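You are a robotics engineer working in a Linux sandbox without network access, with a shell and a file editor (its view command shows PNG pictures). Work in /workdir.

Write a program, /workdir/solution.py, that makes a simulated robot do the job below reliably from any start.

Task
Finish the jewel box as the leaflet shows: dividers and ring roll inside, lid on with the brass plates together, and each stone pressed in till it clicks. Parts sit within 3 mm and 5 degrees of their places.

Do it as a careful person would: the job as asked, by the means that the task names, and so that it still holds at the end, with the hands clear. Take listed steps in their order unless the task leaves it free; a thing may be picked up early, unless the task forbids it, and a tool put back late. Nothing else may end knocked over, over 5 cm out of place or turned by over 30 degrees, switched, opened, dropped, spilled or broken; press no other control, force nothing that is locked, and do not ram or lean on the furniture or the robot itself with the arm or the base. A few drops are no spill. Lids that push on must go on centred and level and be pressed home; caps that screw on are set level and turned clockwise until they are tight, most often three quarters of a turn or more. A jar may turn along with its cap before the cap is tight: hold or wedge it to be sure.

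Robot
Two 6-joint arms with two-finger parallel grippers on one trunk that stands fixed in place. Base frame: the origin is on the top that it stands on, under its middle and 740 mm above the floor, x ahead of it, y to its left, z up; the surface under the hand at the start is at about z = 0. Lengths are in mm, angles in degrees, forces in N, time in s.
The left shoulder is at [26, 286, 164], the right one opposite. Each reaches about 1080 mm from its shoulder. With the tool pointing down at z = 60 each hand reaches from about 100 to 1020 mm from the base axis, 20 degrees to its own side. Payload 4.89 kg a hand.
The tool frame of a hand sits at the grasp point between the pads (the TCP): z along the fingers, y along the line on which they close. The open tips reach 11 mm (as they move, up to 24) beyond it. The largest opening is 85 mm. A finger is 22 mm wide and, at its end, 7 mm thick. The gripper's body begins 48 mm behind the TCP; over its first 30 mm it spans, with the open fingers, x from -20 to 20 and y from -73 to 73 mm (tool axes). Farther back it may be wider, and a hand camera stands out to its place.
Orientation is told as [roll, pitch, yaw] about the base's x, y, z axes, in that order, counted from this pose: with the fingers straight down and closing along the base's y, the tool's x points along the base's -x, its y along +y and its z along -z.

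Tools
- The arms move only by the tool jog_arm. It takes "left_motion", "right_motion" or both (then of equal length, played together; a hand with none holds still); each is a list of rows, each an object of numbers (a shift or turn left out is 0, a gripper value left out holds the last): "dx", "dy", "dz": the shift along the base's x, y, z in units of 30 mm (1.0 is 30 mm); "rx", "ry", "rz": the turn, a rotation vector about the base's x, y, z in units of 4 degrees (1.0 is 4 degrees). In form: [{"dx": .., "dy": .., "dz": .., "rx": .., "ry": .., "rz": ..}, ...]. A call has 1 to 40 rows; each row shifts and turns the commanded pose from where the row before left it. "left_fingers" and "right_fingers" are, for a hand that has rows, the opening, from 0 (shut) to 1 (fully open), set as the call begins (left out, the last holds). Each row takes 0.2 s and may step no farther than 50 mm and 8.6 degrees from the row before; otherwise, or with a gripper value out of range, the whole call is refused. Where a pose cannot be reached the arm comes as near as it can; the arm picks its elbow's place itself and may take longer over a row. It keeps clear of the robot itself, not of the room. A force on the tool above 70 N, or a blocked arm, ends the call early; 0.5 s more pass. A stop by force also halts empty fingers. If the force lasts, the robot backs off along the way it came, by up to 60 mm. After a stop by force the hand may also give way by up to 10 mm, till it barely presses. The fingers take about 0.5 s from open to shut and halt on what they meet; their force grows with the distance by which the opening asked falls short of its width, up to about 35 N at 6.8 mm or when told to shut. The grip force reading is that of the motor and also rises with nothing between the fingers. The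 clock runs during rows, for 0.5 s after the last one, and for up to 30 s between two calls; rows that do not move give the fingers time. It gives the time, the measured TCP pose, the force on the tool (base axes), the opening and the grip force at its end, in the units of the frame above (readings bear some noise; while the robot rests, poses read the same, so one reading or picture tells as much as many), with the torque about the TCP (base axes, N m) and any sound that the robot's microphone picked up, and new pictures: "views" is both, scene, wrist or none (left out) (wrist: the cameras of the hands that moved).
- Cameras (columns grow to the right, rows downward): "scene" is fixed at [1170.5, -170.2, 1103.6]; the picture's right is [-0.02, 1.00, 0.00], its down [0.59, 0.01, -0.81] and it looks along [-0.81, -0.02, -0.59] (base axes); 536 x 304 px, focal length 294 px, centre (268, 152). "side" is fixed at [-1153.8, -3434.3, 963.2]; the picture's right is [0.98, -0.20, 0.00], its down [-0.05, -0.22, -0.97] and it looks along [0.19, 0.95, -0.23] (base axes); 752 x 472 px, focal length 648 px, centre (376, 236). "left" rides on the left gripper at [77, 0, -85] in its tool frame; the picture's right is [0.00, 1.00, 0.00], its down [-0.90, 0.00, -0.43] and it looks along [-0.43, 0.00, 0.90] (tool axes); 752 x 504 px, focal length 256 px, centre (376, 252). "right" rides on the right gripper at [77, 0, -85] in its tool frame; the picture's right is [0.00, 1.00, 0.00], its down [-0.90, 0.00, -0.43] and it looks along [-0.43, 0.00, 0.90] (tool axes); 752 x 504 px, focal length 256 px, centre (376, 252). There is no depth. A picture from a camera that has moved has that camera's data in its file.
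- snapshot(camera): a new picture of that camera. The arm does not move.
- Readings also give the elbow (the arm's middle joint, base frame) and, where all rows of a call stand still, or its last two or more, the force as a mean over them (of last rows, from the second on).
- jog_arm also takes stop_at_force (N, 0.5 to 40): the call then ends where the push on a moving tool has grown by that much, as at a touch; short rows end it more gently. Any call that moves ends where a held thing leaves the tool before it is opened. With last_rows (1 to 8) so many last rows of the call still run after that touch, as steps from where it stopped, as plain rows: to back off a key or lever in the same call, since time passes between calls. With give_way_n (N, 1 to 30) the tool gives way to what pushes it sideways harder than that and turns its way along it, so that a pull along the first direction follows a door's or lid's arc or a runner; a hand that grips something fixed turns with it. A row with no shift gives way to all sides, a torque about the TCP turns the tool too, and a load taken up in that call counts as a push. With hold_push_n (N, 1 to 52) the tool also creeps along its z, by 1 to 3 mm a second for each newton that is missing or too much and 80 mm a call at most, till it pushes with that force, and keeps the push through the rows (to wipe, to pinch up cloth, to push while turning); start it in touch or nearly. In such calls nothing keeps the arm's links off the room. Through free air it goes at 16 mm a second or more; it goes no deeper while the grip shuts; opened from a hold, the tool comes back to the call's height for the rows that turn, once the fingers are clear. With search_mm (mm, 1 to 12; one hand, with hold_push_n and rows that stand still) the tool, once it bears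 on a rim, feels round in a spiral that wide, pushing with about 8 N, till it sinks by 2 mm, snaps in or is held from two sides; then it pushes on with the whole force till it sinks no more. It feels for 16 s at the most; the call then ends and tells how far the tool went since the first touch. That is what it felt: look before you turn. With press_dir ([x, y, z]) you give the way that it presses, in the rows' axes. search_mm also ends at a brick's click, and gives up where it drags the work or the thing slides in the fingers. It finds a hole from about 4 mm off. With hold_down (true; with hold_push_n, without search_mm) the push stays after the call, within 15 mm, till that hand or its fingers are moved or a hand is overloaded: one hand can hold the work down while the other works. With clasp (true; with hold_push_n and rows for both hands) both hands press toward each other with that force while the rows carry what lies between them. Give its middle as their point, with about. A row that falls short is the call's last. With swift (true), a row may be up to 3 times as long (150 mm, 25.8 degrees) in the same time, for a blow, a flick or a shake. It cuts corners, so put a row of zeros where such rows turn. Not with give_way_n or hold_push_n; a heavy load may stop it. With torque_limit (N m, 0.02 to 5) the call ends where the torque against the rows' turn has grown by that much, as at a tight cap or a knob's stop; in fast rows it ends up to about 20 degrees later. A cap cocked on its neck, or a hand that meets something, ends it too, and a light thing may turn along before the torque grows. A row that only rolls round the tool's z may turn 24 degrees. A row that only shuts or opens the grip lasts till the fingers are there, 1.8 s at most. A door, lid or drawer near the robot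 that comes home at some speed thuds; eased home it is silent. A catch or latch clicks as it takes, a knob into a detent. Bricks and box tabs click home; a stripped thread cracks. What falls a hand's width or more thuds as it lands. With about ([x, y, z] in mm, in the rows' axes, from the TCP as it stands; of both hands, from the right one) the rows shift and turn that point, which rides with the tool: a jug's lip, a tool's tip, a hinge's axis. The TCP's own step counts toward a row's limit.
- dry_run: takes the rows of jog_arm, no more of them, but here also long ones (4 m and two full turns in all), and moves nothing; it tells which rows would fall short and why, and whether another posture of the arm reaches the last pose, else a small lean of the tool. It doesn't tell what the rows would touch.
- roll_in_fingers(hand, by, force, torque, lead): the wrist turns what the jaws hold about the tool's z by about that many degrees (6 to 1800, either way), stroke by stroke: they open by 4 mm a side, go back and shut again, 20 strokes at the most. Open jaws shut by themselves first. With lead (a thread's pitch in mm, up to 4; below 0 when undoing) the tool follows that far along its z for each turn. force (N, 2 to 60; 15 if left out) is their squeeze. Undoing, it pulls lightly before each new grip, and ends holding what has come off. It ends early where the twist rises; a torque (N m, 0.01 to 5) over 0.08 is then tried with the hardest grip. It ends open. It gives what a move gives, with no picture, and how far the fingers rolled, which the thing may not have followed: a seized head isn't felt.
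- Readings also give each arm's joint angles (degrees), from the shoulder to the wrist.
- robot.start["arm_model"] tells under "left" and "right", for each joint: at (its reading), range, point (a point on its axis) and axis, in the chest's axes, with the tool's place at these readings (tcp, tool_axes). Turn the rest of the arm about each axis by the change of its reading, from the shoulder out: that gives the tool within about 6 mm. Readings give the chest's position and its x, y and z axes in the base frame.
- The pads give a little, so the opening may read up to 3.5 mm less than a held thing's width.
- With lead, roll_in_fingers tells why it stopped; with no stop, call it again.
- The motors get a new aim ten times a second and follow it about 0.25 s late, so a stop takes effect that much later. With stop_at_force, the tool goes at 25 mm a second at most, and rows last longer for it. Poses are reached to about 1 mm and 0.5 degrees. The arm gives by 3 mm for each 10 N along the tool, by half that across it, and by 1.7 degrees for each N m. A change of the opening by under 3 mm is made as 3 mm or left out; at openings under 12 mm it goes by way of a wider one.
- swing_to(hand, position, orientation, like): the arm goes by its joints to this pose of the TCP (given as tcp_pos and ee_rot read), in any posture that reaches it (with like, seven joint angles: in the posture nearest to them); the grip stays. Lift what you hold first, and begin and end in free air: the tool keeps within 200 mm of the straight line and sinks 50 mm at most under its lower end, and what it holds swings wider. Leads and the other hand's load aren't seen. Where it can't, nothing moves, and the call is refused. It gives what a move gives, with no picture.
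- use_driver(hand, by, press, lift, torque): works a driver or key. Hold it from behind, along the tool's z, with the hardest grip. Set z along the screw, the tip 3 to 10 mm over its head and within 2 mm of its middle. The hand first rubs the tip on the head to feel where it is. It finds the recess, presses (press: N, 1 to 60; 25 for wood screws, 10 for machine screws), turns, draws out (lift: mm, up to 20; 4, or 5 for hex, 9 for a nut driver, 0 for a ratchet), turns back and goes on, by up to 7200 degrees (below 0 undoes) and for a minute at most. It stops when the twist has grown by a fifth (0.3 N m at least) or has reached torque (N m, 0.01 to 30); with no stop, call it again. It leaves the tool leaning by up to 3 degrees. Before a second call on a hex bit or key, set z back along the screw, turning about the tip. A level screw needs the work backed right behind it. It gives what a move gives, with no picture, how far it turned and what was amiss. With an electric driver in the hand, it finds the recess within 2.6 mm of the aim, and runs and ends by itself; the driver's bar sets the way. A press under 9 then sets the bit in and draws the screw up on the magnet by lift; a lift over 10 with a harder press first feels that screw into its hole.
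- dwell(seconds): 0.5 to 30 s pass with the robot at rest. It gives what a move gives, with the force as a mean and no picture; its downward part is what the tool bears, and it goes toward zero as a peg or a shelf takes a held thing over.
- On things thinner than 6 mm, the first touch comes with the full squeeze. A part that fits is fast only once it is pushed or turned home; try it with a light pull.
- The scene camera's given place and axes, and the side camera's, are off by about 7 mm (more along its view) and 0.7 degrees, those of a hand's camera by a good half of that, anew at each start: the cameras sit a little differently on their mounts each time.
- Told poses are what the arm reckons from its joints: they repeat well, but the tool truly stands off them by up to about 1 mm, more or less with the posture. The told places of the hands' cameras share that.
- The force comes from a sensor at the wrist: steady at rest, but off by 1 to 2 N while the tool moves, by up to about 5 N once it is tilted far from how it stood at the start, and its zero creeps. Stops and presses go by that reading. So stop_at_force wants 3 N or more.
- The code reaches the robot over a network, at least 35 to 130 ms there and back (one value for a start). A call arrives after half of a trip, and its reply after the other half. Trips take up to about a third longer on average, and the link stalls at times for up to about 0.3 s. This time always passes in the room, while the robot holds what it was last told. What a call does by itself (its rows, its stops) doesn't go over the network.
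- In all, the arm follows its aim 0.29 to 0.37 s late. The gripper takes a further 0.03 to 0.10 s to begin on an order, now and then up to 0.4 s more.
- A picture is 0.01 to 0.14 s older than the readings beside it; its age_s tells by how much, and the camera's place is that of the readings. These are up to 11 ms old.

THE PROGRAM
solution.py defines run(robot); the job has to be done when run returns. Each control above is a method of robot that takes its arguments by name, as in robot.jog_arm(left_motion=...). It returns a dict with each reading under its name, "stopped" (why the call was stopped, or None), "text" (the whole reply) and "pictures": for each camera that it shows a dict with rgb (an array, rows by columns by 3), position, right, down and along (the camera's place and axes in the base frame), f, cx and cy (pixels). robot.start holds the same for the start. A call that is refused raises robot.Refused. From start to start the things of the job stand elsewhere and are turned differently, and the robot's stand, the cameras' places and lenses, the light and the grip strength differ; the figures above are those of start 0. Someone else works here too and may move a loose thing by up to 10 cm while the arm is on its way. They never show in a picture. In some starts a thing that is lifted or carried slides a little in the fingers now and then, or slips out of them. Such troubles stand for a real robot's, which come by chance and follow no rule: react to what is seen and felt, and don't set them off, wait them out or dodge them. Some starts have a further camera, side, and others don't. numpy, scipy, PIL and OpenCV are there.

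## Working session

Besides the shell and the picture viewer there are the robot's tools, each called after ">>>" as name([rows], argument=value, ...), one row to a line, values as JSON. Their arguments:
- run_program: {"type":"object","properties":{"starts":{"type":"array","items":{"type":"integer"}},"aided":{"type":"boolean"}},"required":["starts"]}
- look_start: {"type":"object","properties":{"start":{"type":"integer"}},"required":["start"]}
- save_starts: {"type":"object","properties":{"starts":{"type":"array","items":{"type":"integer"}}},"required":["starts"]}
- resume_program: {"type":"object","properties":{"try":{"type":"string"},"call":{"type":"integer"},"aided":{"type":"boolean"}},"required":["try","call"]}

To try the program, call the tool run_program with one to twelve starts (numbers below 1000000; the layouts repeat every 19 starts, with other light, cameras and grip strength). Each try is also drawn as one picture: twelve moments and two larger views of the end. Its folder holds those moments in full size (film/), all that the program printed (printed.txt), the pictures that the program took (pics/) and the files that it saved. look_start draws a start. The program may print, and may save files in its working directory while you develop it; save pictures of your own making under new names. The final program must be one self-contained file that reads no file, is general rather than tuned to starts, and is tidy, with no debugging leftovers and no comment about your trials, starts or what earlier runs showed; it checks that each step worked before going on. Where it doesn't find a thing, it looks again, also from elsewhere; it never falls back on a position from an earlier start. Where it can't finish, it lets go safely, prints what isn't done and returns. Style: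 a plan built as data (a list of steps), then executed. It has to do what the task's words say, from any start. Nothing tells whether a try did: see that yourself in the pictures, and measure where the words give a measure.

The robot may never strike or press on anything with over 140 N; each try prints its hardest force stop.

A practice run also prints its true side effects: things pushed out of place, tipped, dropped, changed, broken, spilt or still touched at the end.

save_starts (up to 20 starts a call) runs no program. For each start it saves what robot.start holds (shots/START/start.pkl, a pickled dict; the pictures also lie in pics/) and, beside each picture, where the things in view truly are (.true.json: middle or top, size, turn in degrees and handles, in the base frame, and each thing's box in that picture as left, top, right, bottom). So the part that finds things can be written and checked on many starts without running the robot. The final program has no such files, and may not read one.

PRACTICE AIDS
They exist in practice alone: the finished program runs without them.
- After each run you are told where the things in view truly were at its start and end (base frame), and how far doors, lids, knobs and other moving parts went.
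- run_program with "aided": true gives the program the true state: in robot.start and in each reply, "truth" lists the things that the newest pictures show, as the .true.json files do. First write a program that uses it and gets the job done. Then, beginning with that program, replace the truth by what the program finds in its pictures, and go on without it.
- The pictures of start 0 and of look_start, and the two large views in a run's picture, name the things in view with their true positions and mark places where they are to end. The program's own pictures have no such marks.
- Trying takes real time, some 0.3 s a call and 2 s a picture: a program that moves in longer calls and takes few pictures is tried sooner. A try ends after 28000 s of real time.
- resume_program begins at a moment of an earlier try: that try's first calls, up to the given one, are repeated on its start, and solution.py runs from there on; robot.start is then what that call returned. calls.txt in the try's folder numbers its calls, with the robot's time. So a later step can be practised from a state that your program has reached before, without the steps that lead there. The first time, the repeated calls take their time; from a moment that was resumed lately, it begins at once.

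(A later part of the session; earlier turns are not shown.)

```bash
cd /workdir; cat src/f_arm.py src/h_eyes.py
```

```text
# ---------------------------------------------------------------- the arms

DOWN = np.diag([-1.0, 1, -1, 1])     # the tool pointing down, closing along y
HIGH = 340                           # a TCP height that clears everything on the table
CLEAR = 58                           # the height that hand and load keep to on their way
OPEN_TABLE = np.array([420, 0])      # well away from the mast and from both arms' feet
Posture = namedtuple("Posture", "fine radius spin joints")


@lru_cache(None)
def outline_points(shape):
    return np.vstack([shape.edges[::2, 0], shape.skin[0], shape.points])


def between(start, goal, share, extra_turn=0):
    """Tool poses at these shares of the straight way: yaw and lean change evenly."""
    def split(pose):
        x, y, z, w = Rotation.from_matrix((pose @ DOWN)[:3, :3]).as_quat()
        yaw = np.degrees(2 * np.arctan2(z, w))
        return yaw, turn_of(turn(z=-yaw) @ pose @ DOWN)

    (yaw, lean), (last_yaw, last_lean) = split(start), split(goal)
    swing = wrapped(last_yaw - yaw) + extra_turn
    return np.array([shift(*(start[:3, 3] + s * (goal - start)[:3, 3])) @ turn(z=yaw + s * swing) @
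                     turn(*(lean + s * (last_lean - lean))) @ DOWN for s in share])


def steps_of(path):
    """The shifts and rotation vectors from each pose of a path to the next."""
    turns = path[1:, :3, :3] @ path[:-1, :3, :3].transpose(0, 2, 1)
    return np.diff(path[:, :3, 3], axis=0), Rotation.from_matrix(turns).as_rotvec(degrees=True)


def paced(path, stride, twist):
    """The same way in even steps of at most `stride` mm and `twist` degrees, eased at the ends."""
    shifts, turns = steps_of(path)
    clock = np.r_[0, np.cumsum(np.maximum(norm(shifts, axis=1) / stride,
                                          norm(turns, axis=1) / twist) + 1e-9)]
    sizes = np.r_[0.4, np.ones(int(np.ceil(max(clock[-1] - 0.8, 0)))), 0.4]
    poses = [path[0]]
    for moment in np.cumsum(sizes) / sizes.sum() * clock[-1]:
        k = min(np.searchsorted(clock, moment), len(clock) - 1) - 1
        share = (moment - clock[k]) / (clock[k + 1] - clock[k])
        poses.append(placed(turn(*(share * turns[k])) @ path[k], path[k, :3, 3] + share * shifts[k]))
    return np.array(poses)


def rows_of(path):
    return [dict(zip(("dx", "dy", "dz", "rx", "ry", "rz"), map(float, np.r_[way / 30, twist / 4])))
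            for way, twist in zip(*steps_of(path))]


class Arm:
    """One arm with its hand and camera."""

    def __init__(self, robot, side):
        self.robot, self.side, self.sign = robot, side, 1 if side == "left" else -1
        self.base = np.array(robot.start["arm_model"][side]["point"][0])
        self.lens, self.calibrated, self.parked = np.zeros(6), False, False
        self.load = self.hold = None      # the thing in the fingers and its pose in the tool frame
        self.clicked = False              # whether the last sound was of a stone going home
        self.dead_ends = []               # tool poses that the arm has failed to get to
        self.read(robot.start)

    def read(self, reply):
        self.pose = shift(*reply[self.side + "_tcp_pos"])
        self.pose[:3, :3] = Rotation.from_euler("xyz", reply[self.side + "_ee_rot"], True).as_matrix()
        self.pose = self.pose @ DOWN
        self.opening = float(np.clip(reply[self.side + "_width"], 0, 85))
        heard = str(reply.get("heard"))
        if "snap" in heard or "pop" in heard:
            self.clicked = heard.rfind("snap") > heard.rfind("pop")
        if self.load:
            self.load.pose = self.pose @ self.hold

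    def posture(self, poses):
        """Whether the arm can take these tool poses, and where its wrist and forearm then are."""
        along, across = poses[:, :3, 2], -poses[:, :3, 0]
        wrist = poses[:, :3, 3] - 242 * along
        x, y, _ = (wrist - self.base).T
        radius = np.minimum(np.hypot(x, y), norm((wrist + 112 * along - self.base)[:, :2], axis=1))
        heading = np.arctan2(y, x) + self.sign * np.arcsin(np.minimum(134 / np.hypot(x, y), 1))
        ahead = np.c_[np.cos(heading), np.sin(heading), 0 * x]
        left = np.cross([0, 0, 1], ahead)
        axis = unit(np.cross(along, left))
        knuckle = wrist - 100 * axis
        out, up = ((knuckle - self.base) * ahead).sum(1), knuckle[:, 2] - 164
        bend = np.arccos(np.clip((out ** 2 + up ** 2 - 425 ** 2 - 392 ** 2) / (2 * 425 * 392), -1, 1))
        rise = np.arctan2(up, out) + np.arctan2(392 * np.sin(bend), 425 + 392 * np.cos(bend))
        spin = np.degrees(np.arctan2((np.cross(across, axis) * along).sum(1), (axis * across).sum(1)))
        fine = ((radius > 210) & (bend > 0.25) & (bend < 2.8) & (abs(spin) < 172) &
                (abs((along * left).sum(1)) < 0.9))
        elbow = self.base + [0, 0, 164] + 425 * (ahead * np.cos(rise)[:, None] +
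                                                 np.outer(np.sin(rise), [0, 0, 1]))
        forearm = knuckle + 127 * self.sign * left
        joints = [wrist + 50 * along, wrist, wrist - 45 * along, knuckle, (knuckle + forearm) / 2]
        joints += [forearm + share * (elbow - forearm) for share in (0, 0.2, 0.4, 0.6)]
        joints += [elbow - aside * self.sign * left for aside in (70, 140, 180)]
        return Posture(fine, radius, spin, np.stack(joints, 1))

    def links_gap(self, posture, terrain):
        return terrain.gap(posture.joints, 45) - 45

    def route(self, goal, terrain, start=None, opening=None, load=None):
        """A clear path to a tool pose, or None.  It passes over what is known and over CLEAR."""
        if any(alike(goal, pose, 15, 10) for pose in self.dead_ends):
            return None
        start = self.pose if start is None else start
        points = outline_points(hand_shape(round(self.opening if opening is None else opening)))
        if load is not None:
            points = np.vstack([points, load])
        way = (goal - start)[:3, 3] * [1, 1, 0]
        share = np.linspace(0, 1, 14 + int(norm(way) / 14))
        best, margin = (np.inf, None), 22 if load is None else 15
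        for extra_turn in (0, 360, -360):
            straight = between(start, goal, share, extra_turn)
            for bulge in (0, 0.2, -0.2, 0.45, -0.45):
                path = straight.copy()
                path[:, :3, 3] += np.outer(bulge * np.sin(np.pi * share), np.cross([0, 0, 1], way))
                posture = self.posture(path)
                if not posture.fine[1:].all() or abs(np.diff(posture.spin)).max() > 90:
                    continue
                swept = apply(path, points)
                gap = np.minimum(terrain.gap(swept, 14), self.links_gap(posture, terrain))
                lack = np.maximum(margin - gap, CLEAR - swept[..., 2].min(1))
                need = path[:, 2, 3] + np.maximum(lack, 0)
                shifts, turns = steps_of(path)
                run = np.r_[0, np.cumsum(norm(shifts[:, :2], axis=1) + 1.5 * norm(turns, axis=1))]
                path[:, 2, 3] = (need - np.maximum(abs(run[:, None] - run) - 15, 0)).max(1)
                cost = run[-1] + 4 * path[:, 2, 3].mean() + 3 * np.maximum(250 - posture.radius, 0).max()
                if cost < best[0] and need.max() < 480 and self.posture(path).fine[1:].all():
                    best = cost, np.array([start, *path, goal])
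                    if not bulge and posture.radius.min() > 250 and need.max() < max(need[0], need[-1]) + 60:
                        break
        return best[1]

    def reaches(self, path):
        """Asks the robot whether it can follow a path that begins at the tool."""
        coarse = np.array(path)[np.unique(np.linspace(0, len(path) - 1, 40).round().astype(int))]
        try:
            reply = self.robot.dry_run(**{self.side + "_motion": rows_of(coarse)})
        except self.robot.Refused:
            return False
        return "fall short" not in reply["text"]

    def jog(self, rows, fingers=None, **options):
        """Runs rows; tells why they were stopped early, if they were."""
        if fingers is not None:
            options[self.side + "_fingers"] = float(np.clip(fingers / 85, 0, 1))
        width = self.opening
        for first in range(0, len(rows), 40):
            reply = self.robot.jog_arm(**{self.side + "_motion": rows[first:first + 40]}, **options)
            self.read(reply)
            if self.load and fingers is None and (self.opening < 0.5 * width or
                                                  "left the tool" in (reply["stopped"] or "")):
                part, self.load = self.load, None
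                part.lose()
                raise Trouble(f"the {part.name} slipped out of the fingers")
            if reply["stopped"]:
                return reply["stopped"]
        return None

    def follow(self, path, stride=None, fingers=None):
        """Moves along a path through free air."""
        stride = stride or (26 if self.load else 45)
        rows = rows_of(paced(np.array(path), stride, 6 if self.load else 8))
        stopped = self.jog(rows + [{"dx": 0.0}], fingers)
        if stopped or not alike(self.pose, path[-1], 5, 3):
            if not stopped or "blocked" in stopped:
                self.dead_ends.append(path[-1])
            self.rise(40)
            raise Trouble("the hand was stopped on its way" if stopped else "the arm fell short")

    def go(self, goal, stride=None, fingers=None):
        self.follow([self.pose, goal], stride, fingers)

    def aim(self, goal, within=(0.4, 0.4, 2)):
        """Goes to a pose close by, and again while it lands too far off in x, y or z."""
        for _ in range(4):
            if (abs(self.pose - goal)[:3, 3] < within).all() and norm(turn_of(self.pose @ inv(goal))) < 0.3:
                break
            self.go(goal, 15)

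    def feel(self, goal, force, stride=4):
        """Moves straight to a pose but stops at a touch; tells whether it touched."""
        rows = rows_of(paced(np.array([self.pose, goal]), stride, 2))
        return bool(self.jog(rows, stop_at_force=force))

    def wiggle(self, twist, force, floor=None):
        """Bears lightly on what the held part has met; circles and twists so that it can drop in.

        With a floor it goes in short bursts, and ends once the tool has sunk to that height.
        """
        sizes = np.r_[0, np.linspace(0.25, 1, 36), 0.4, 0]
        rows = rows_of(np.array([
            shift(2 * size * np.cos(0.8 * k), 2 * size * np.sin(0.8 * k)) @
            placed(turn(z=twist * size * np.sin(1.3 * k)) @ self.pose, self.pose[:3, 3])
            for k, size in enumerate(sizes)]))
        burst = len(rows) if floor is None else 4
        for first in range(0, len(rows), burst):
            if floor is None or self.pose[2, 3] > floor:
                self.jog(rows[first:first + burst], hold_push_n=force, press_dir=[0, 0, -1])

    def press(self, *forces):
        """Presses straight down with each force in turn, till a click is heard."""
        for force in forces:
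            if not self.clicked:
                self.feel(shift(z=-force / 3 - 14) @ self.pose, force, 1.5)

    def draw_back(self, distance):
        """Moves back along the fingers."""
        self.jog(rows_of(paced(np.array([self.pose, self.pose @ shift(z=-distance)]), 20, 8)))

    def rise(self, distance):
        """Moves straight up or, where the robot's own body is in the way, back along the fingers."""
        goal = shift(z=distance) @ self.pose
        self.jog(rows_of(paced(np.array([self.pose, goal]), 12, 8)))
        if (goal - self.pose)[2, 3] > 0.55 * distance:
            self.draw_back(distance)

    def set_fingers(self, opening):
        self.jog([{"dx": 0.0}] * 3, opening)

    def release(self, opening):
        self.load = None
        self.set_fingers(opening)

    def arc(self, top, heading):
        """A path from a high pose round the arm's own base, at whose end the tool points down."""
        x, y, _ = top[:3, 3] - self.base
        first, radius = np.degrees(np.arctan2(y, x)), np.hypot(x, y)
        spin = self.posture(top[None]).spin[0]
        share = np.linspace(0, 1, 30)
        level = between(turn(z=-first) @ top, DOWN, share)
        if abs(spin + wrapped(-yaw_of(level[0] @ DOWN))) > 90:
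            level = between(turn(z=-first) @ top, DOWN, share, -360 * np.sign(spin))
        return [shift(*self.base) @ turn(z=first + s * (heading - first)) @
                placed(pose, [radius + min(2 * s, 1) * (450 - radius), 0, top[2, 3] + s * (HIGH - top[2, 3])])
                for s, pose in zip(share, level)]

    def swing(self, heading):
        """Rises, toward the open table if the robot is in the way, and swings to a heading."""
        here, height = self.pose[:2, 3], max(HIGH, self.pose[2, 3])
        tops = [placed(self.pose, [*(here + share * (OPEN_TABLE - here)), height])
                for share in (0, 0.3, 0.6, 1)]
        paths = [[*between(self.pose, top, np.linspace(0, 1, 9)), *self.arc(top, heading)] for top in tops]
        self.follow(next(filter(self.reaches, paths), paths[0]))

    def look(self):
        return View(self.robot.snapshot(camera=self.side)["pictures"][self.side], self.lens, self.opening)


# ---------------------------------------------------------------- moving about and looking

MAST = Shape([tower(ellipse(48, 48), [(1, 0), (1, 55)], "black"), block((-150, 45), 20, (0, 900), "black")])
ARM_FOOT = Shape([tower(ellipse(76, 76), [(1, 0), (1, 100)], "black"),
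                  tower(ellipse(62, 62), [(1, 0), (1, 235)], "black")])
NEXT_PLACE = Shape([block((170, 800), (-740, -620), (0, 270), "black"),     # someone else's work
                    block((460, 800), (-620, -480), (0, 270), "black")])
SURVEY = [(440, 250, 0), (440, -200, 0), (280, -230, 12), (270, 90, 12)]   # TCP x, y and pitch
VARIATIONS = [(0, 0, 0, -20), (30, -60, -20, 30), (-40, -150, -60, -45), (-20, 70, -60, 5)]   # x, y, z, yaw
SLOTS = 26


class Room(Terrain):
    """The terrain, and over it the bracket that juts out of the mast."""

    def gap(self, points, margin=0):
        x, y, z = np.moveaxis(points, -1, 0)
        at_bracket = (x < 72 + margin) & (abs(y) < 27 + margin) & (z > 90 - margin)
        return np.minimum(super().gap(points, margin), np.where(at_bracket, z - 110, np.inf).min(-1))


class Station:
    """The two arms, of which one works at a time, and what their cameras have seen."""

    def __init__(self, robot):
        self.arms = [Arm(robot, "left"), Arm(robot, "right")]
        self.fixtures = [(MAST, shift()), (NEXT_PLACE, shift()),
                         *[(ARM_FOOT, shift(*arm.base)) for arm in self.arms]]
        kinds = ["box", "leaflet", "lid", "tray", "bead", "board", "rack", "long divider",
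                 "short divider", "ring roll"] + [kind for kind, cups in CUPS.items() for _ in cups]
        self.scene = Scene([Thing(kind) for kind in kinds])
        self.variations = cycle(VARIATIONS)

    def thing(self, kind):
        return next(thing for thing in self.scene.things if thing.kind == kind)

    def terrain(self, *left_out):
        return Room(self.scene.bodies(self.arm.load, *left_out) + self.fixtures)

    def way_to(self, goal, fingers=None, terrain=None):
        arm = self.arm
        load = None
        if arm.load:      # it may have swung in the fingers
            load = np.vstack([apply(turn(y=swing) @ arm.hold, outline_points(arm.load.shape)[::2])
                              for swing in (-12, 0, 12)])
        path = arm.route(goal, terrain or self.terrain(), opening=fingers, load=load)
        return path if path is not None and arm.reaches(path) else None

    def starts(self):
        """Yields twice: with the hand where it is, and after it has drawn back over the open table."""
        yield
        self.arm.swing(-25 * self.arm.sign)
        yield

    def travel(self, *goals):
        """Goes to the first of these tool poses to which there is a way, and gives that pose."""
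        terrain = self.terrain()
        for _ in self.starts():
            for goal in goals:
                path = self.way_to(goal, terrain=terrain)
                if path is not None:
                    self.arm.follow(path)
                    return goal
        raise OutOfReach("there is no clear way for the hand")

    def park(self, arm):
        if not arm.parked:
            arm.swing(140 * arm.sign)
            arm.parked = True

    def use(self, arm):
        """Parks the other arm behind the robot and brings this one out."""
        self.park(next(other for other in self.arms if other is not arm))
        self.arm = arm
        if arm.parked:
            arm.swing(-25 * arm.sign)
            arm.parked = False

    def look(self):
        """Takes a picture and follows up anything that is no longer where it was."""
        view = self.arm.look()
        for thing in self.scene.things if self.arm.calibrated else ():
            if thing.pose is not None and thing.base is None and thing is not self.arm.load:
                self.scene.follow(thing, view)
        return view

    def lookouts(self, thing, slant, earlier, facing, terrain):
        """Tool poses from which the camera sees a thing or its last place at this slant, the best first."""
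        arm, lost = self.arm, thing.pose is None
        target, radius = (thing.last_seen * [1, 1, 0], 330) if lost else (thing.centre, thing.shape.radius)
        others = self.scene.bodies(thing, thing.base) + self.fixtures
        pitch, yaws = min(0, 25.4 + (12 if radius < 25 else -6) - slant), np.arange(0, 360, 15)
        sights = np.array([(turn(z=yaw) @ turn(y=-slant))[:3, 2] for yaw in yaws])
        faults = 400.0 * (cast(others, target + [0, 0, 4], sights)[0] < 250)
        for view in earlier:
            faults += 900 * np.maximum(sights @ unit(view.eye - target) - 0.7, 0)
        if facing is not None:
            faults += 900 * (1 - abs(np.cos(np.radians(yaws - facing))))
        distances = np.array([170, 215, 280]) + radius / 3
        tools = np.array([shift(*target + distance * sight) @ turn(z=yaw) @ turn(y=pitch) @ DOWN @
                          shift(*-MOUNT[:3, 3])
                          for yaw, sight in zip(yaws, sights) for distance in distances])
        spins = arm.posture(np.array([arm.pose, *tools])).spin
        costs = (strain(arm, shift(z=-18) @ tools, 85, terrain) + np.add.outer(faults, distances).ravel() +
                 abs(spins[1:] - spins[0]) / 3 + norm((tools - arm.pose)[:, :3, 3], axis=1) / 5)
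        return [tools[k] for k in np.argsort(costs)[:16] if costs[k] < np.inf]

    def look_at(self, thing, slant, earlier=(), facing=None):
        """A close view of a thing from a new side, if possible at this slant from the vertical."""
        terrain, fingers = self.terrain(), None if self.arm.load else 85
        for _ in self.starts():
            for angle in (slant, 34, 56):
                for tool in self.lookouts(thing, angle, earlier, facing, terrain):
                    path = self.way_to(tool, fingers, terrain)
                    if path is not None:
                        self.arm.follow(path, fingers=fingers)
                        return self.look()
        raise OutOfReach(f"the {thing.name} cannot be looked at")

    def look_for(self, thing):
        """Searches round the place where a thing has gone missing."""
        views, thing.missing = [], False
        while thing.pose is None and len(views) < 3:
            views.append(self.look_at(thing, 20 * bool(views), views))
            self.scene.find(thing, views, thing.last_seen, 130 + 60 * len(views))

    def survey(self):
        """Looks over the whole table, each time from other places, and finds whatever is not known."""
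        arm, views = self.arm, []
        ahead, aside, up, yaw = next(self.variations)
        self.use(arm)
        arm.go(placed(arm.pose, [*arm.pose[:2, 3], HIGH]), fingers=85)
        for x, y, pitch in SURVEY:
            tool = (shift(x + ahead, (y + aside) * arm.sign, HIGH + up) @ turn(z=yaw * arm.sign) @
                    turn(y=pitch) @ DOWN)
            path = self.way_to(tool)
            if path is not None:
                arm.follow(path)
                views.append(self.look())
        if not views:
            raise OutOfReach("the table cannot be looked over")
        self.search(views)
        if not arm.calibrated and self.thing("box").pose is not None:
            self.calibrate(views)
            for thing in self.scene.things:
                if thing.base in (None, self.thing("rack")) and thing.kind != "box":
                    thing.base = thing.own_pose = None
            self.search(views)

    def search(self, views):
        box = self.thing("box")
        for thing in self.scene.things:
            if thing.pose is not None or thing.base is not None:
                continue
            if thing.kind == "leaflet" and box.pose is not None:
                self.scene.find(thing, views, box.centre, 520)
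            elif not (thing.kind.endswith("divider") and self.find_in_rack(thing, views)):
                if self.scene.find(thing, views) and thing.kind in ("box", "lid", "rack", "board"):
                    if thing.level is None or thing.last_pose is None:
                        self.scene.settle(thing, views)

    def find_in_rack(self, divider, views, least=0.18):
        """Tries the divider in either slot of the rack; tells whether it stands there."""
        rack, shape = self.thing("rack"), divider.shape
        if rack.pose is None:
            return False
        others = self.scene.bodies(divider)
        taken = [thing.own_pose[1, 3] for thing in self.scene.riders(rack)]
        evidence = Evidence(shape, views, others)

        def merit(pose):
            return 3 * edge_support(shape, pose, views, others)[0] + evidence.agreement(pose)[0]

        def fitted(lean):
            pose = upright @ shift(z=4) @ turn(x=lean) @ shift(z=-4)
            return fit([(shape, pose)], views, others, (5, 0.5, 0.5, 1, 0.3, 0.5), (3, 2, 1.5), rack.pose)[0]

        upright = max((rack.pose @ shift(x, y, 4) for x in range(-12, 13, 3) for y in span(SLOTS)
                       if all(y * other < 0 for other in taken)), key=merit)
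        pose = fitted(0)
        if evidence.likeness(pose) < 0.6:
            pose = max([pose, *map(fitted, (6, -6, 12, -12))],
                       key=lambda pose: evidence.likeness(pose) - tilt_of(pose) / 100)
        if evidence.likeness(pose) < least:
            return False
        divider.base = rack
        divider.pose = pose
        return True

    def stands_in_rack(self, part, views):
        """Finds the rack's dividers anew in close views; tells whether this part is one of them."""
        rack, rough = self.thing("rack"), part.pose
        if not (part.kind.endswith("divider") and part.is_near(rack, 60)):
            return False
        self.refit(rack, views)
        dividers = [thing for thing in self.scene.things if thing.base is rack or thing is part]
        for divider in dividers:
            divider.lose()
        for divider in dividers:
            self.find_in_rack(divider, views, 0.35 if divider is part else 0.18)
        if part.pose is None:
            part.pose = rough
        return part.base is rack

    @staticmethod
    def find_notch(divider, view):
        """Tells whether the notch shows, dark over the slot's edge; that decides which end is which."""
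        face = 3 * np.sign(apply(inv(divider.pose), view.eye)[1])
        patches = np.array([list(product((x - 2, x, x + 2), [face], (10, 11.5))) for x in span(-CROSSING)])
        here, opposite = sample(view.colours, view.project(apply(divider.pose, patches)))[..., 0].mean(1)
        if opposite < here:
            divider.pose = divider.pose @ turn(z=180)
        return abs(here - opposite) > 0.3

    def calibrate(self, views=()):
        """Learns how the camera sits on the hand by looking at the box from several sides."""
        box, close = self.thing("box"), []
        for slant, side in ((32, 90), (8, 0), (32, 90), (25, 0)):
            close.append(self.look_at(box, slant, close, yaw_of(box.pose) + side))
        views, things = close + list(views), [box] if box.base is None else [box.base, box]
        for reaches in ((22, 15, 10, 7, 5), (9, 6, 4, 2.5, 1.5)):
            if box.pose is None:
                raise Trouble("the box is not where it was")
            poses = fit([thing.body for thing in things], views, self.scene.bodies(*things), LEVEL,
                        reaches, calibrate=True)
            things[0].pose = poses[0]
        if box.base is None and not self.scene.riders(box):
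            self.scene.settle(box, views)
        self.arm.calibrated = True

    def refit(self, thing, views, play=NEARLY_LEVEL):
        """Fits a known thing closely; gives the share of its edges that are there."""
        others = self.scene.bodies(thing)
        pose = fit([thing.body], views, others, play, (5, 3, 1.5))[0]
        support, total = edge_support(thing.shape, pose, views, others)
        thing.pose = pose
        return support / max(total, 1) + 0.35

    def track(self, thing, view):
        """Fits a thing in a close view, also if it has been moved; tells whether it is there."""
        def trial(pose):
            thing.pose = pose
            return self.refit(thing, [view]), thing.pose

        if thing.pose is None:
            return False
        quality, pose = trial(thing.pose)
        if quality < 0.7:       # its edges may have been mixed up with each other
            thing.lose()
            starts = [pose, thing.pose] if self.scene.find(thing, [view], thing.last_seen) else [pose]
            shifts = [shift(), *(shift(x, y) for x, y in ellipse(7, 7, 4))]
            best = max((trial(start @ step) for start, step in product(starts, shifts)), key=itemgetter(0))
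            quality, thing.pose = trial(best[1]) if best[0] > quality + 0.03 else (quality, pose)
            thing.missing = False
        if quality < 0.45:
            self.scene.doubt(thing)
        return thing.pose is not None

    def inspect(self, part):
        """Looks at a part closely, from as many sides as it takes to tell how it lies."""
        rack, views = self.thing("rack"), []
        for slant in (0, 48, 48, 48):
            broadside = part.base is rack or (part.kind.endswith("divider") and len(views) < 2)
            try:
                views.append(self.look_at(part, slant, views, yaw_of(part.pose) + 90 if broadside else None))
            except OutOfReach:
                if len(views) < 2:
                    raise
                break
            if len(views) == 1 and part.is_near(rack, 130):
                self.track(rack, views[0])      # it is light, and easily nudged
            if part.pose is None:
                raise Trouble(f"the {part.name} is not where it was")
            if self.stands_in_rack(part, views):
                if part.kind == "short divider" or (slant and self.find_notch(part, views[-1])):
                    break
            else:
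                likeness, lead = self.scene.settle(part, views)
                if likeness < 0.15:
                    self.scene.doubt(part)
                    raise Trouble(f"the {part.name} is not where it was")
                if lead > 100 and len(views) > (part.kind != "lid"):
                    break
        return views
```

```bash
cd /workdir; cat src/i_job.py
```

```text
# ---------------------------------------------------------------- the job

Step = namedtuple("Step", "kind base seat entry")    # entry: height over the seat at which it goes in
PLAN = [
    Step("short divider", "box", shift(CROSSING, 0, FLOOR) @ turn(z=90), RIM - FLOOR),
    Step("long divider", "box", shift(0, 0, FLOOR), RIM - FLOOR),
    Step("ring roll", "box", shift(26.5, 25, FLOOR), RIM - FLOOR),
    Step("lid", "box", shift(0, 0, LID_FOOT), RIM - LID_FOOT),
    *[Step(kind, "lid", shift(x, y, LID_TOP), 4.5) for kind, cups in CUPS.items() for x, y in cups],
]
ATTEMPTS = 30


class Job(Station):
    """Carries out the steps of the plan."""

    def __init__(self, robot):
        super().__init__(robot)
        self.setbacks = (Trouble, robot.Refused)
        self.seated = []
        self.doubts = 0      # how often the present part has seemed to slide
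        self.fumbles = 0     # how many grips at it have failed in a row

    def seat_of(self, step):
        base = self.thing(step.base)
        if base.pose is None:
            raise Trouble(f"the {base.name} is not where it was")
        return base.pose @ step.seat

    def part_for(self, step):
        """The loose part of the step's kind that is nearest to its seat; looks for it if need be.

        A part that the arms keep failing to get to is left till later.
        """
        for surveys_left in (2, 1, 0):
            parts = [thing for thing in self.scene.things if thing.kind == step.kind and
                     thing not in self.seated and thing.pose is not None]
            if parts and self.thing(step.base).pose is not None:
                seat = self.seat_of(step)[:3, 3]
                return min(parts, key=lambda part: (len(part.shunned) // 6, norm(part.centre - seat)))
            if surveys_left:
                self.survey()
        raise Trouble(f"the {step.kind} or the {step.base} is not to be seen")

    def moves(self, arm, part, step):
        terrain = self.terrain(part)
        return moves_for(arm, part, self.seat_of(step), free_spots(part, self.arms, terrain), terrain)

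    def choose_arm(self, part, step):
        def cost(arm):
            move = next(self.moves(arm, part, step), None)
            return (move.cost if move else 1500) + 70 * (arm is not self.arm) + 500 * part.shunned.count(arm)

        self.use(min(self.arms, key=cost))
        if not self.arm.calibrated:
            self.calibrate()

    def choose_move(self, part, step):
        """The best move that the robot says it can make, and the way to its start."""
        arm, terrain = self.arm, self.terrain()
        for _ in self.starts():
            ways = {}
            for move in self.moves(arm, part, step):
                grasp, put = part.pose @ move.grip.tool, move.goal @ move.grip.tool
                if grasp.tobytes() not in ways:
                    way = arm.route(self.above(part, move), terrain, opening=move.opening)
                    ways[grasp.tobytes()] = way if way is not None and arm.reaches([*way, grasp]) else None
                way = ways[grasp.tobytes()]
                if way is None:
                    continue
                carry = arm.route(shift(z=50) @ put, terrain, way[-1], move.grip.width)
                if carry is not None and arm.reaches([*way[::4], *carry[::4], carry[-1], put]):
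                    return move, way
        self.fumbles += 1
        raise OutOfReach(f"the {part.name} is out of reach")

    @staticmethod
    def above(part, move):
        return part.pose @ move.grip.tool @ shift(z=-(22 + part.shape.size[2]))

    def pick(self, part, move, way, views):
        arm = self.arm
        arm.follow(way, fingers=move.opening)
        before = part.pose
        view = self.look()
        play = 3, 3, 0.01 if abs(before[2, :3]).max() > 0.9998 else 0.5, 0.2, 0.2, 3
        if (part.pose is None or mismatch(part.shape, part.pose, before)[0] > 3 or
                self.refit(part, [view] + views[:1], play) < 0.2):
            raise Trouble(f"the {part.name} has moved")
        grasp = part.pose @ move.grip.tool
        arm.aim(self.above(part, move), (1, 1, 3))
        self.fumbles += 1
        if arm.feel(grasp, 8, 5):
            arm.draw_back(40)
            raise Trouble(f"the fingers met something at the {part.name}")
        flat = np.ptp(apply(part.pose, part.shape.points)[:, 2]) < 13
        if flat and self.terrain(part).gap(apply(grasp, hand_shape(round(move.grip.width)).points)) < 3:
            arm.feel(shift(z=-7) @ grasp, 3, 1)     # the tips must be right down to get hold of it
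        else:
            arm.aim(grasp, (1, 1, 0.7))
        off = (inv(arm.pose) @ grasp)[:3, 3]
        arm.set_fingers(0)
        if abs(arm.opening - move.grip.width) > 3:
            arm.set_fingers(move.opening)
            arm.draw_back(40)
            self.scene.doubt(part)
            raise Trouble(f"the fingers missed the {part.name}")
        self.fumbles = 0
        part.ride_on(None)
        part.taken_from.append(part.pose)
        arm.load, arm.hold = part, shift(off[0], 0, off[2]) @ inv(move.grip.tool)
        arm.rise(18)

    def has_slid(self, view):
        """Whether the held part shows elsewhere in the fingers than where it was gripped."""
        arm, part = self.arm, self.arm.load
        shape, others, swivels = part.shape, self.scene.bodies(part), part.kind == "lid"
        evidence, play = Evidence(shape, [view], others), (2, 0.3, 0.01, 0.01, 0.01, 4 if swivels else 0.1)

        def trial(slide):
            pose = fit([(shape, view.tool @ slide @ arm.hold)], [view], others, play, frame=view.tool)[0]
            return evidence.likeness(pose), inv(view.tool) @ pose

        slides = [shift(x) for x in (0, 3, -3, 6, -6)] + [turn(z=yaw) for yaw in (5, -5)] * swivels
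        _, hold = max(map(trial, slides), key=itemgetter(0))
        return not alike(hold @ shift(*shape.centre), arm.hold @ shift(*shape.centre), 2, 1.5)

    def set_down(self):
        """Sets the held part down on a bare spot: upright if the grip allows, else facing a new way."""
        arm, part, terrain = self.arm, self.arm.load, self.terrain()
        spin, tools = arm.posture(arm.pose[None]).spin, []

        def cost(option):
            pose = option[1] @ arm.hold
            repeats = sum(alike(pose, earlier, np.inf, 80) for earlier in part.taken_from)
            return option[0] + 100 * repeats * (tilt_of(pose) > 45)

        for _, variants in ways_to_lie(part.shape, free_spots(part, self.arms, terrain)):
            options = [option for goals in variants
                       for option in put_options(arm, goals @ inv(arm.hold), arm.opening, spin, terrain)]
            tools += [tool for _, tool in sorted(options, key=cost)[:12]]
        goal = shift(z=-28) @ self.travel(*(shift(z=28) @ tool for tool in tools))
        arm.feel(shift(z=-6) @ goal, 4, 2)
        if (arm.pose - goal)[2, 3] > 2:      # one end has come down first
            arm.feel(shift(z=-4) @ goal, 14, 2)
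        arm.release(arm.opening + 10)
        arm.draw_back(45)

    def line_up(self, step, tool_at):
        """Brings the held part just over its seat, as seen from there."""
        arm, base = self.arm, self.thing(step.base)
        height = max(step.entry + 14, 32)
        for _ in range(4):
            tool = tool_at(height)
            spots = [tool]
            if step.kind == "lid":     # the lid would hide the box
                back = 135 - apply(inv(tool) @ base.pose, base.shape.points)[:, 0].max()
                spots = [tool @ shift(-back, aside) for aside in (0, 110, -110)] + spots
            self.travel(*spots)
            view = self.look()
            if self.doubts < 3 and self.has_slid(view):
                self.doubts += 1
                raise Trouble(f"the {arm.load.name} has slid in the fingers")
            if not self.track(base, view):
                self.look_for(base)
            elif norm((tool_at(height) - tool)[:3, 3]) < 8:
                if step.kind == "lid":
                    self.travel(tool_at(height))
                return arm.aim(tool_at(step.entry + 7))
        raise Trouble(f"the {base.name} is not seen clearly")

    def lower(self, step, tool_at):
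        """Lowers the held part into its seat and presses it; tells whether to let go of it there."""
        arm, stone, lid = self.arm, step.kind in CUPS, step.kind == "lid"
        if step.kind == "ring roll":
            return not arm.feel(release_pose(step.kind, tool_at(0), arm.opening, self.terrain()), 5, 2)
        seated = tool_at(0)[2, 3]
        for wiggled in (False, True, True):
            if wiggled and lid:
                arm.wiggle(1, 3, floor=seated + 1.5)
            elif wiggled:
                arm.wiggle(5 if stone else 1, 4)
            if not arm.feel(placed(arm.pose, [*arm.pose[:2, 3], seated - 7]), 5, 0.8 if lid else 2):
                return False
            slack = 1.8 if lid and not wiggled else min(0.65 * step.entry, 8)
            if stone and (wiggled or arm.pose[2, 3] < seated + slack):
                arm.press(18, 28)
            elif lid and arm.pose[2, 3] < seated + slack:
                arm.press(18)
            if arm.clicked or arm.pose[2, 3] < seated + slack:
                return True
        return stone

    def seat(self, step, part, move):
        arm = self.arm
        spin = inv(self.seat_of(step)) @ move.goal
        spin = turn(z=min(part.shape.spins, key=lambda angle: abs(wrapped(angle - yaw_of(spin)))))

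        def tool_at(height):
            return shift(z=height) @ self.seat_of(step) @ spin @ inv(arm.hold)

        for _ in range(2):
            self.line_up(step, tool_at)
            went_in = self.lower(step, tool_at)
            if went_in:
                arm.release(arm.opening + 9)
                part.pose = self.seat_of(step) @ spin
            arm.rise((tool_at(step.entry + 30) - arm.pose)[2, 3])
            if went_in:
                return
        raise Trouble(f"the {part.name} does not go in")

    def lid_sits(self, lid):
        """Looks whether the lid lies level and fully down; from then on the box goes with it."""
        box, views = self.thing("box"), []
        lid.pose = box.pose @ shift(z=LID_FOOT)
        for slant in (12, 45):
            views.append(self.look_at(lid, slant, views))
        if lid.pose is None:
            return False
        lid.pose = fit([lid.body], views, self.scene.bodies(lid, box), LEVEL, (18, 12, 8, 5))[0]
        quality = self.refit(lid, views, FREE)
        if quality < 0.4 or tilt_of(lid.pose) > 1.6 or abs(lid.pose[2, 3] - LID_FOOT) > 2:
            return False
        lid.pose, lid.level = shift(*lid.pose[:2, 3], LID_FOOT) @ turn(z=yaw_of(lid.pose)), LID_FOOT
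        box.base, box.own_pose, box.missing = lid, shift(z=-LID_FOOT), False
        return True

    def sits(self, step, part):
        """Looks whether the part sits where it belongs."""
        base = self.thing(step.base)
        if step.kind == "lid":
            return self.lid_sits(part)
        part.pose = placed(part.pose, [*part.pose[:2, 3], self.seat_of(step)[2, 3]])
        part.ride_on(base)
        view = self.look_at(part, 12)
        if not self.track(base, view):
            raise Trouble(f"the {base.name} is not where it was")
        if self.refit(part, [view], (5, 5, 1, 1, 1, 5)) > 0.3:
            distance, angle = mismatch(part.shape, part.pose, self.seat_of(step))
            if distance < 2.6 and angle < (8 if step.kind in CUPS else 4.5):
                return True
        part.ride_on(None)
        return False

    def poise_over(self, part):
        """Brings the shut fingers just over the middle of a part."""
        arm, terrain = self.arm, self.terrain()
        top = shift(*part.centre[:2], terrain.under(part.centre, 11) + tip_reach(0) + 6)
        tools = np.array([top @ turn(z=yaw) @ DOWN for yaw in range(0, 360, 30)])
        spins = arm.posture(np.array([arm.pose, *tools])).spin
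        costs = strain(arm, tools, 0, terrain) + abs(spins[1:] - spins[0]) / 20
        arm.set_fingers(0)
        arm.aim(self.travel(*tools[np.argsort(costs)]))

    def click_in(self, stone):
        """Presses on a stone in its cup."""
        self.poise_over(stone)
        self.arm.press(22, 32, 40)
        self.arm.draw_back(30)

    def drag(self, part):
        """Bears lightly on a part that is hemmed in, and draws it to where there is more room."""
        arm, terrain, skin = self.arm, self.terrain(part), apply(part.pose, part.shape.skin[0])

        def crowding(way):
            return sum(weight * np.maximum(terrain.under(points, margin) - points[:, 2], 0).mean()
                       for points, margin, weight in ((skin + way / 2, 0, 5), (skin + way, 0, 5),
                                                      (skin + way, 12, 1)))

        way = min((np.r_[distance * direction, 0] for distance in (8, 12, 18) for direction in ellipse(1, 1)),
                  key=crowding)
        self.poise_over(part)
        if arm.feel(shift(z=-22) @ arm.pose, 3, 2):
            arm.jog(rows_of(paced(np.array([arm.pose, shift(*way) @ arm.pose]), 1.5, 2)),
                    hold_push_n=3, press_dir=[0, 0, -1])
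        arm.draw_back(40)

    def is_home(self, step, part):
        """Makes sure of a part that is at its seat: by sight, and a stone by its click."""
        if not self.arm.clicked:
            if not self.sits(step, part):
                return False
            if step.kind not in CUPS:
                return True
            self.click_in(part)
        if self.arm.clicked:
            part.base, part.own_pose = self.thing(step.base), step.seat
        return self.arm.clicked

    def recover(self, step):
        """Looks for whatever has gone missing, and frees the hand."""
        for thing in self.scene.things:
            if thing.missing and thing.pose is None:
                self.look_for(thing)
        if self.arm.load:
            self.set_down()
            base = self.thing(step.base)
            self.track(base, self.look_at(base, 12))     # now that nothing hides it

    def attempt(self, step, part):
        """Brings a part to its seat, or a stage nearer; tells whether it is home."""
        if not self.arm.clicked:
            self.choose_arm(part, step)
            views = self.inspect(part)
            seat = placed(self.seat_of(step), [*self.seat_of(step)[:2, 3], part.pose[2, 3]])
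            if np.less(mismatch(part.shape, part.pose, seat), (3, 10)).all() and self.is_home(step, part):
                return True
            if self.fumbles > 2 or not any(next(self.moves(arm, part, step), None) for arm in self.arms):
                self.fumbles = 0
                self.drag(part)
                return False
            move, way = self.choose_move(part, step)
            self.pick(part, move, way, views)
            if not move.final:
                self.set_down()
                return False
            self.seat(step, part, move)
        return self.is_home(step, part)

    def perform(self, step):
        """Tries a step till it has worked; tells whether it has."""
        self.doubts = self.fumbles = 0
        for arm in self.arms:
            arm.clicked = False
        for _ in range(ATTEMPTS):
            part = None
            try:
                self.recover(step)
                part = self.part_for(step)
                if self.attempt(step, part):
                    self.seated.append(part)
                    return True
            except self.setbacks as trouble:
                print(f"{step.kind}: {trouble}")
                if part and isinstance(trouble, OutOfReach):
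                    part.shunned.append(self.arm)
        return False

    def withdraw(self):
        """Sets down whatever is still held and takes the hand away from the work."""
        arm = self.arm
        try:
            if arm.load:
                self.set_down()
        except self.setbacks:
            if arm.load:
                arm.feel(shift(z=-arm.pose[2, 3]) @ arm.pose, 5)
                arm.release(arm.opening + 10)
        try:
            arm.swing(20 * arm.sign)
        except self.setbacks as trouble:
            print("Withdrawing:", trouble)


def run(robot):
    job, not_done = Job(robot), []
    for step in PLAN:
        blocked = any(earlier.base == "box" for earlier in not_done)
        if blocked or not job.perform(step):
            not_done.append(step)
    job.withdraw()
    print("Not done: " + ", ".join(step.kind for step in not_done) if not_done else "The box is finished.")
```

```bash
cd /workdir; cat runs/044_start410/printed.txt | tail -60; grep -n "force\|stop" runs/044_start410/calls.txt | grep -v stop_at_force | head; cat src/z_debug.py
```

```text
square: the square stone is out of reach
square: the fingers missed the square stone
square: there is no clear way for the hand
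square: there is no clear way for the hand
square: there is no clear way for the hand
square: the square stone is out of reach
square: the fingers missed the square stone
square: the fingers missed the square stone
square: there is no clear way for the hand
square: the fingers missed the square stone
square: there is no clear way for the hand
square: the fingers missed the square stone
square: there is no clear way for the hand
square: the fingers missed the square stone
square: the fingers missed the square stone
square: there is no clear way for the hand
square: the square stone is out of reach
square: there is no clear way for the hand
square: the square stone is out of reach
square: the square stone slipped out of the fingers
[True, True]


# ======== dev harness (never in the final file)
import pickle as _pk, time as _tm, traceback as _tb, builtins as _bi
_KIND={'jewel box':'box','jewel box lid':'lid','divider rack':'rack','stone board':'board','oval stone':'oval','round stone':'round','square stone':'square','ring roll':'ring roll','short divider':'short divider','long divider':'long divider'}
_PROFILE=False; _LOG=[None]; _REC=[]; _ST={'t':0,'n':0,'pic':0,'truth':[],'job':None}; _SNAP=[]
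np.set_printoptions(suppress=True)
def _log(*a): _bi.print(f"[{_ST['n']} p{_ST['pic']} t{_ST['t']:.0f}]",*a,file=_LOG[0],flush=True)
def print(*a): _bi.print(*a); _log('PRINT',*a)
def _err(th,pose=None):
    pose=th.pose if pose is None else pose
    if pose is None: return 'None'
    c=apply(pose,th.shape.centre); ts=[t for t in _ST['truth'] if _KIND.get(t['name'])==th.kind]
    s=f"{c.round(1).tolist()} y{yaw_of(pose):.1f} T{tilt_of(pose):.1f}"
    if not ts: return s
    t=min(ts,key=lambda t:norm(c-t['centre'])); y=min((wrapped(yaw_of(pose)+sp-t['yaw']) for sp in th.shape.spins),key=abs)
    return s+f" ERR {(c-t['centre']).round(1).tolist()} y{y:.1f} trueT{t['tilt']}"
def _state(job): return dict(things=[(t.kind,None if t.own_pose is None else t.own_pose.copy(),None if t.base is None else job.scene.things.index(t.base)) for t in job.scene.things],lens={a.side:a.lens.copy() for a in job.arms},side=job.arm.side,load=job.scene.things.index(job.arm.load) if job.arm.load else None,hold=job.arm.hold,opening=job.arm.opening)
class _Proxy:
    def __init__(s,r): s._r=r; s.start=r.start; s.Refused=r.Refused
    def __getattr__(s,name):
        def call(**kw):
            try: rep=getattr(s._r,name)(**kw)
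            except s.Refused as e:
                _REC.append((name,kw,str(e))); _log('REFUSED',name,e); raise
            _ST['n']+=1; _ST['t']=rep.get('t',_ST['t']); rec=dict(rep)
            if rep.get('pictures'):
                _ST['pic']+=1; _ST['truth']=rep.get('truth',[]); rec['state']=_state(_ST['job']); rec['no']=_ST['pic']
                rec['pictures']={k:dict(p,rgb=cv2.imencode('.png',p['rgb'])[1]) for k,p in rep['pictures'].items()}
            _REC.append((name,kw,rec))
            if name=='jog_arm' and (rep['stopped'] or 'stop_at_force' in kw or 'hold_push_n' in kw or rep.get('heard')):
                h='left' if 'left_motion' in kw else 'right'
                _log('   jog',{k:v for k,v in kw.items() if 'motion' not in k},rep[h+'_tcp_pos'],'F',rep[h+'_wrist_force'],'w',rep[h+'_width'],(rep['stopped'] or '').replace('the force on the tool changed by as much as was asked; the commanded pose now li','TOUCH|').split('|')[0][:200],rep.get(f'the {h} tool went since the first touch',''),rep.get('heard',''))
            if name=='dry_run' and 'short' in rep['text']: _log('   dry',rep['text'][:170])
            return rep
        return call
def _wrap(cls,name,fmt):
    if not hasattr(cls,name): return
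    f=getattr(cls,name)
    def g(s,*a,**k):
        r=f(s,*a,**k); m=fmt(s,r,*a)
        if m: _log(name,m)
        return r
    setattr(cls,name,g)
_wrap(Scene,'find',lambda s,r,t,v,*a:f"{t.kind} v{len(v)} {r} {_err(t)}" if len(v)<3 or not r else None)
_wrap(Scene,'settle',lambda s,r,t,v,*a:f"{t.kind} v{len(v)} {np.round(r,2)} {_err(t)}")
_wrap(Station,'refit',lambda s,r,t,v,*a:f"{t.kind} {np.round(r,2)} {_err(t)}")
_wrap(Station,'find_in_rack',lambda s,r,t,v,*a:f"{t.kind} v{len(v)} {r} {_err(t)}")
_wrap(Station,'calibrate',lambda s,r,*a:f"{s.arm.side} {s.arm.lens.round(2)} {_err(s.thing('box'))}")
_wrap(Job,'choose_move',lambda s,r,p,*a:f"{p.kind} {s.arm.side} cost {r[0].cost:.0f} final {r[0].final} open {r[0].opening} tooltilt {180-tilt_of(p.pose@r[0].grip.tool):.0f}")
_wrap(Job,'sits',lambda s,r,st,p:f"{p.kind} {r} {np.round(mismatch(p.shape,p.pose,s.seat_of(st)),1) if p.pose is not None and s.thing(st.base).pose is not None else None}")
_wrap(Job,'perform',lambda s,r,st:f"{st.kind} {r} ==========")
_wrap(Job,'set_down',lambda s,r:f"tooltilt {180-tilt_of(s.arm.pose):.0f}")
_wrap(Job,'drag',lambda s,r,p:f'{p.kind}')
_wrap(Job,'click_in',lambda s,r,p:f"{s.arm.clicked}")
_DROP={}
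_OVER=0 and {'short divider':15,'long divider':15,'ring roll':15,'lid':25,'oval':15,'round':15,'square':15}; _RNG=[None]; _DONE=set()
_lu=Job.line_up
def _drop(s,step,tool_at):
    p=s.arm.load
    if _OVER and step.kind not in _DONE and step.kind in _OVER:
        _DONE.add(step.kind); g=_RNG[0]=_RNG[0] or np.random.default_rng(int(abs(s.thing('box').pose[0,3]*7+s.thing('box').pose[1,3]))//20)
        goals=[]
        for _ in range(8):
            d=g.normal(size=2)*_OVER[step.kind]; t=tool_at(max(step.entry+18,45)+g.uniform(0,15)); goals.append(placed(turn(z=g.normal()*_OVER[step.kind]*.8)@t,t[:3,3]+[*d,0]))
        t=s.travel(*goals); _log('SABOTAGE',p.kind,(t-tool_at(0))[:3,3].round(),turn_of(t@inv(tool_at(0))).round())
        s.arm.release(s.arm.opening+30); p.lose(); raise Trouble('dropped on purpose')
    if _DROP.get(step.kind):
        h,tw=_DROP[step.kind].pop(0); sp=free_spots(p,s.arms,s.terrain())[0]
        t=s.travel(*[shift(sp[0],sp[1],h)@turn(z=y)@turn(*tw)@DOWN for y in (0,60,-60,120,-120,180)]); _log('SABOTAGE',p.kind)
        s.arm.release(s.arm.opening+30); p.lose(); raise Trouble('dropped on purpose')
    return _lu(s,step,tool_at)
Job.line_up=_drop
_SLIP={}; _fo=Arm.follow
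def _slip(s,path,*a,**k):
    p=s.load
    if p and p.kind in _SLIP and p.kind not in _DONE and len(path)>3:
        _DONE.add(p.kind); b=_ST['job'].thing('box').pose; g=_RNG[0]=_RNG[0] or np.random.default_rng(int(abs(b[0,3]*7+b[1,3]))//20+_ST['n'])
        rows=rows_of(paced(np.array(path),26,6)); k=int(g.uniform(0,_SLIP[p.kind])*len(rows)); s.jog(rows[:k]); _log('SABOTAGE',p.kind,p.centre.round(),k,len(rows))
        s.load=None; s.jog(rows[k:k+3]+[{'dx':0.0}],s.opening+12); p.lose(); raise Trouble('dropped on purpose')
    return _fo(s,path,*a,**k)
Arm.follow=_slip
def _hold(s,r,v,*a):
    p=s.arm.load
    return f"{p.kind} {'SLID' if r else ''} w{s.arm.opening} held: {_err(p,v.tool@s.arm.hold)}"
_wrap(Job,'has_slid',_hold)
_init=Job.__init__
def _i(s,*a): _ST['job']=s; _init(s,*a)
Job.__init__=_i
_RESUME=None
def _resumed(robot):
    R=_RESUME; robot.start=dict(robot.start,arm_model=R['arm_model']); job=Job(robot); th=job.scene.things
    for t,(k,p,b) in zip(th,R['things']): t.own_pose=None if p is None else np.array(p); t.base=None if b is None else th[b]
    for a in job.arms: a.lens[:]=R['lens'][a.side]; a.calibrated=bool(a.lens.any()); a.parked=a.side!=R['side']
    job.arm=next(a for a in job.arms if not a.parked); lid=job.thing('lid')
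    if job.thing('box').base is lid: lid.level=LID_FOOT; job.seated.append(lid)
    job.seated+=[t for t in th if t.base is not None and t.base.kind in('box','lid') and t.kind!='box']
    for t in th:
        if t.kind==PLAN[R['step']].kind and t.pose is not None: t.taken_from.append(t.pose)
    print([job.perform(step) for step in PLAN[R['step']:R['upto']]]); job.withdraw()
_run=_resumed if _RESUME else run
def run(robot):
    _LOG[0]=open('log.txt','w'); t0=_tm.process_time(); t1=_tm.time()
    import cProfile,pstats; pr=cProfile.Profile(_tm.process_time)
    try: pr.runcall(_run,_Proxy(robot)) if _PROFILE else _run(_Proxy(robot))
    except BaseException:
        _log(_tb.format_exc()); _bi.print(_tb.format_exc()[-500:])
    if _PROFILE: pstats.Stats(pr,stream=open('prof.txt','w')).sort_stats('cumtime').print_stats(60)
    _log('END cpu',round(_tm.process_time()-t0),'wall',round(_tm.time()-t1),'MB',__import__('resource').getrusage(0).ru_maxrss//1024)
    _pk.dump(({k:v for k,v in robot.start.items() if k!='pictures'},_REC),open('rec.pkl','wb'))
```

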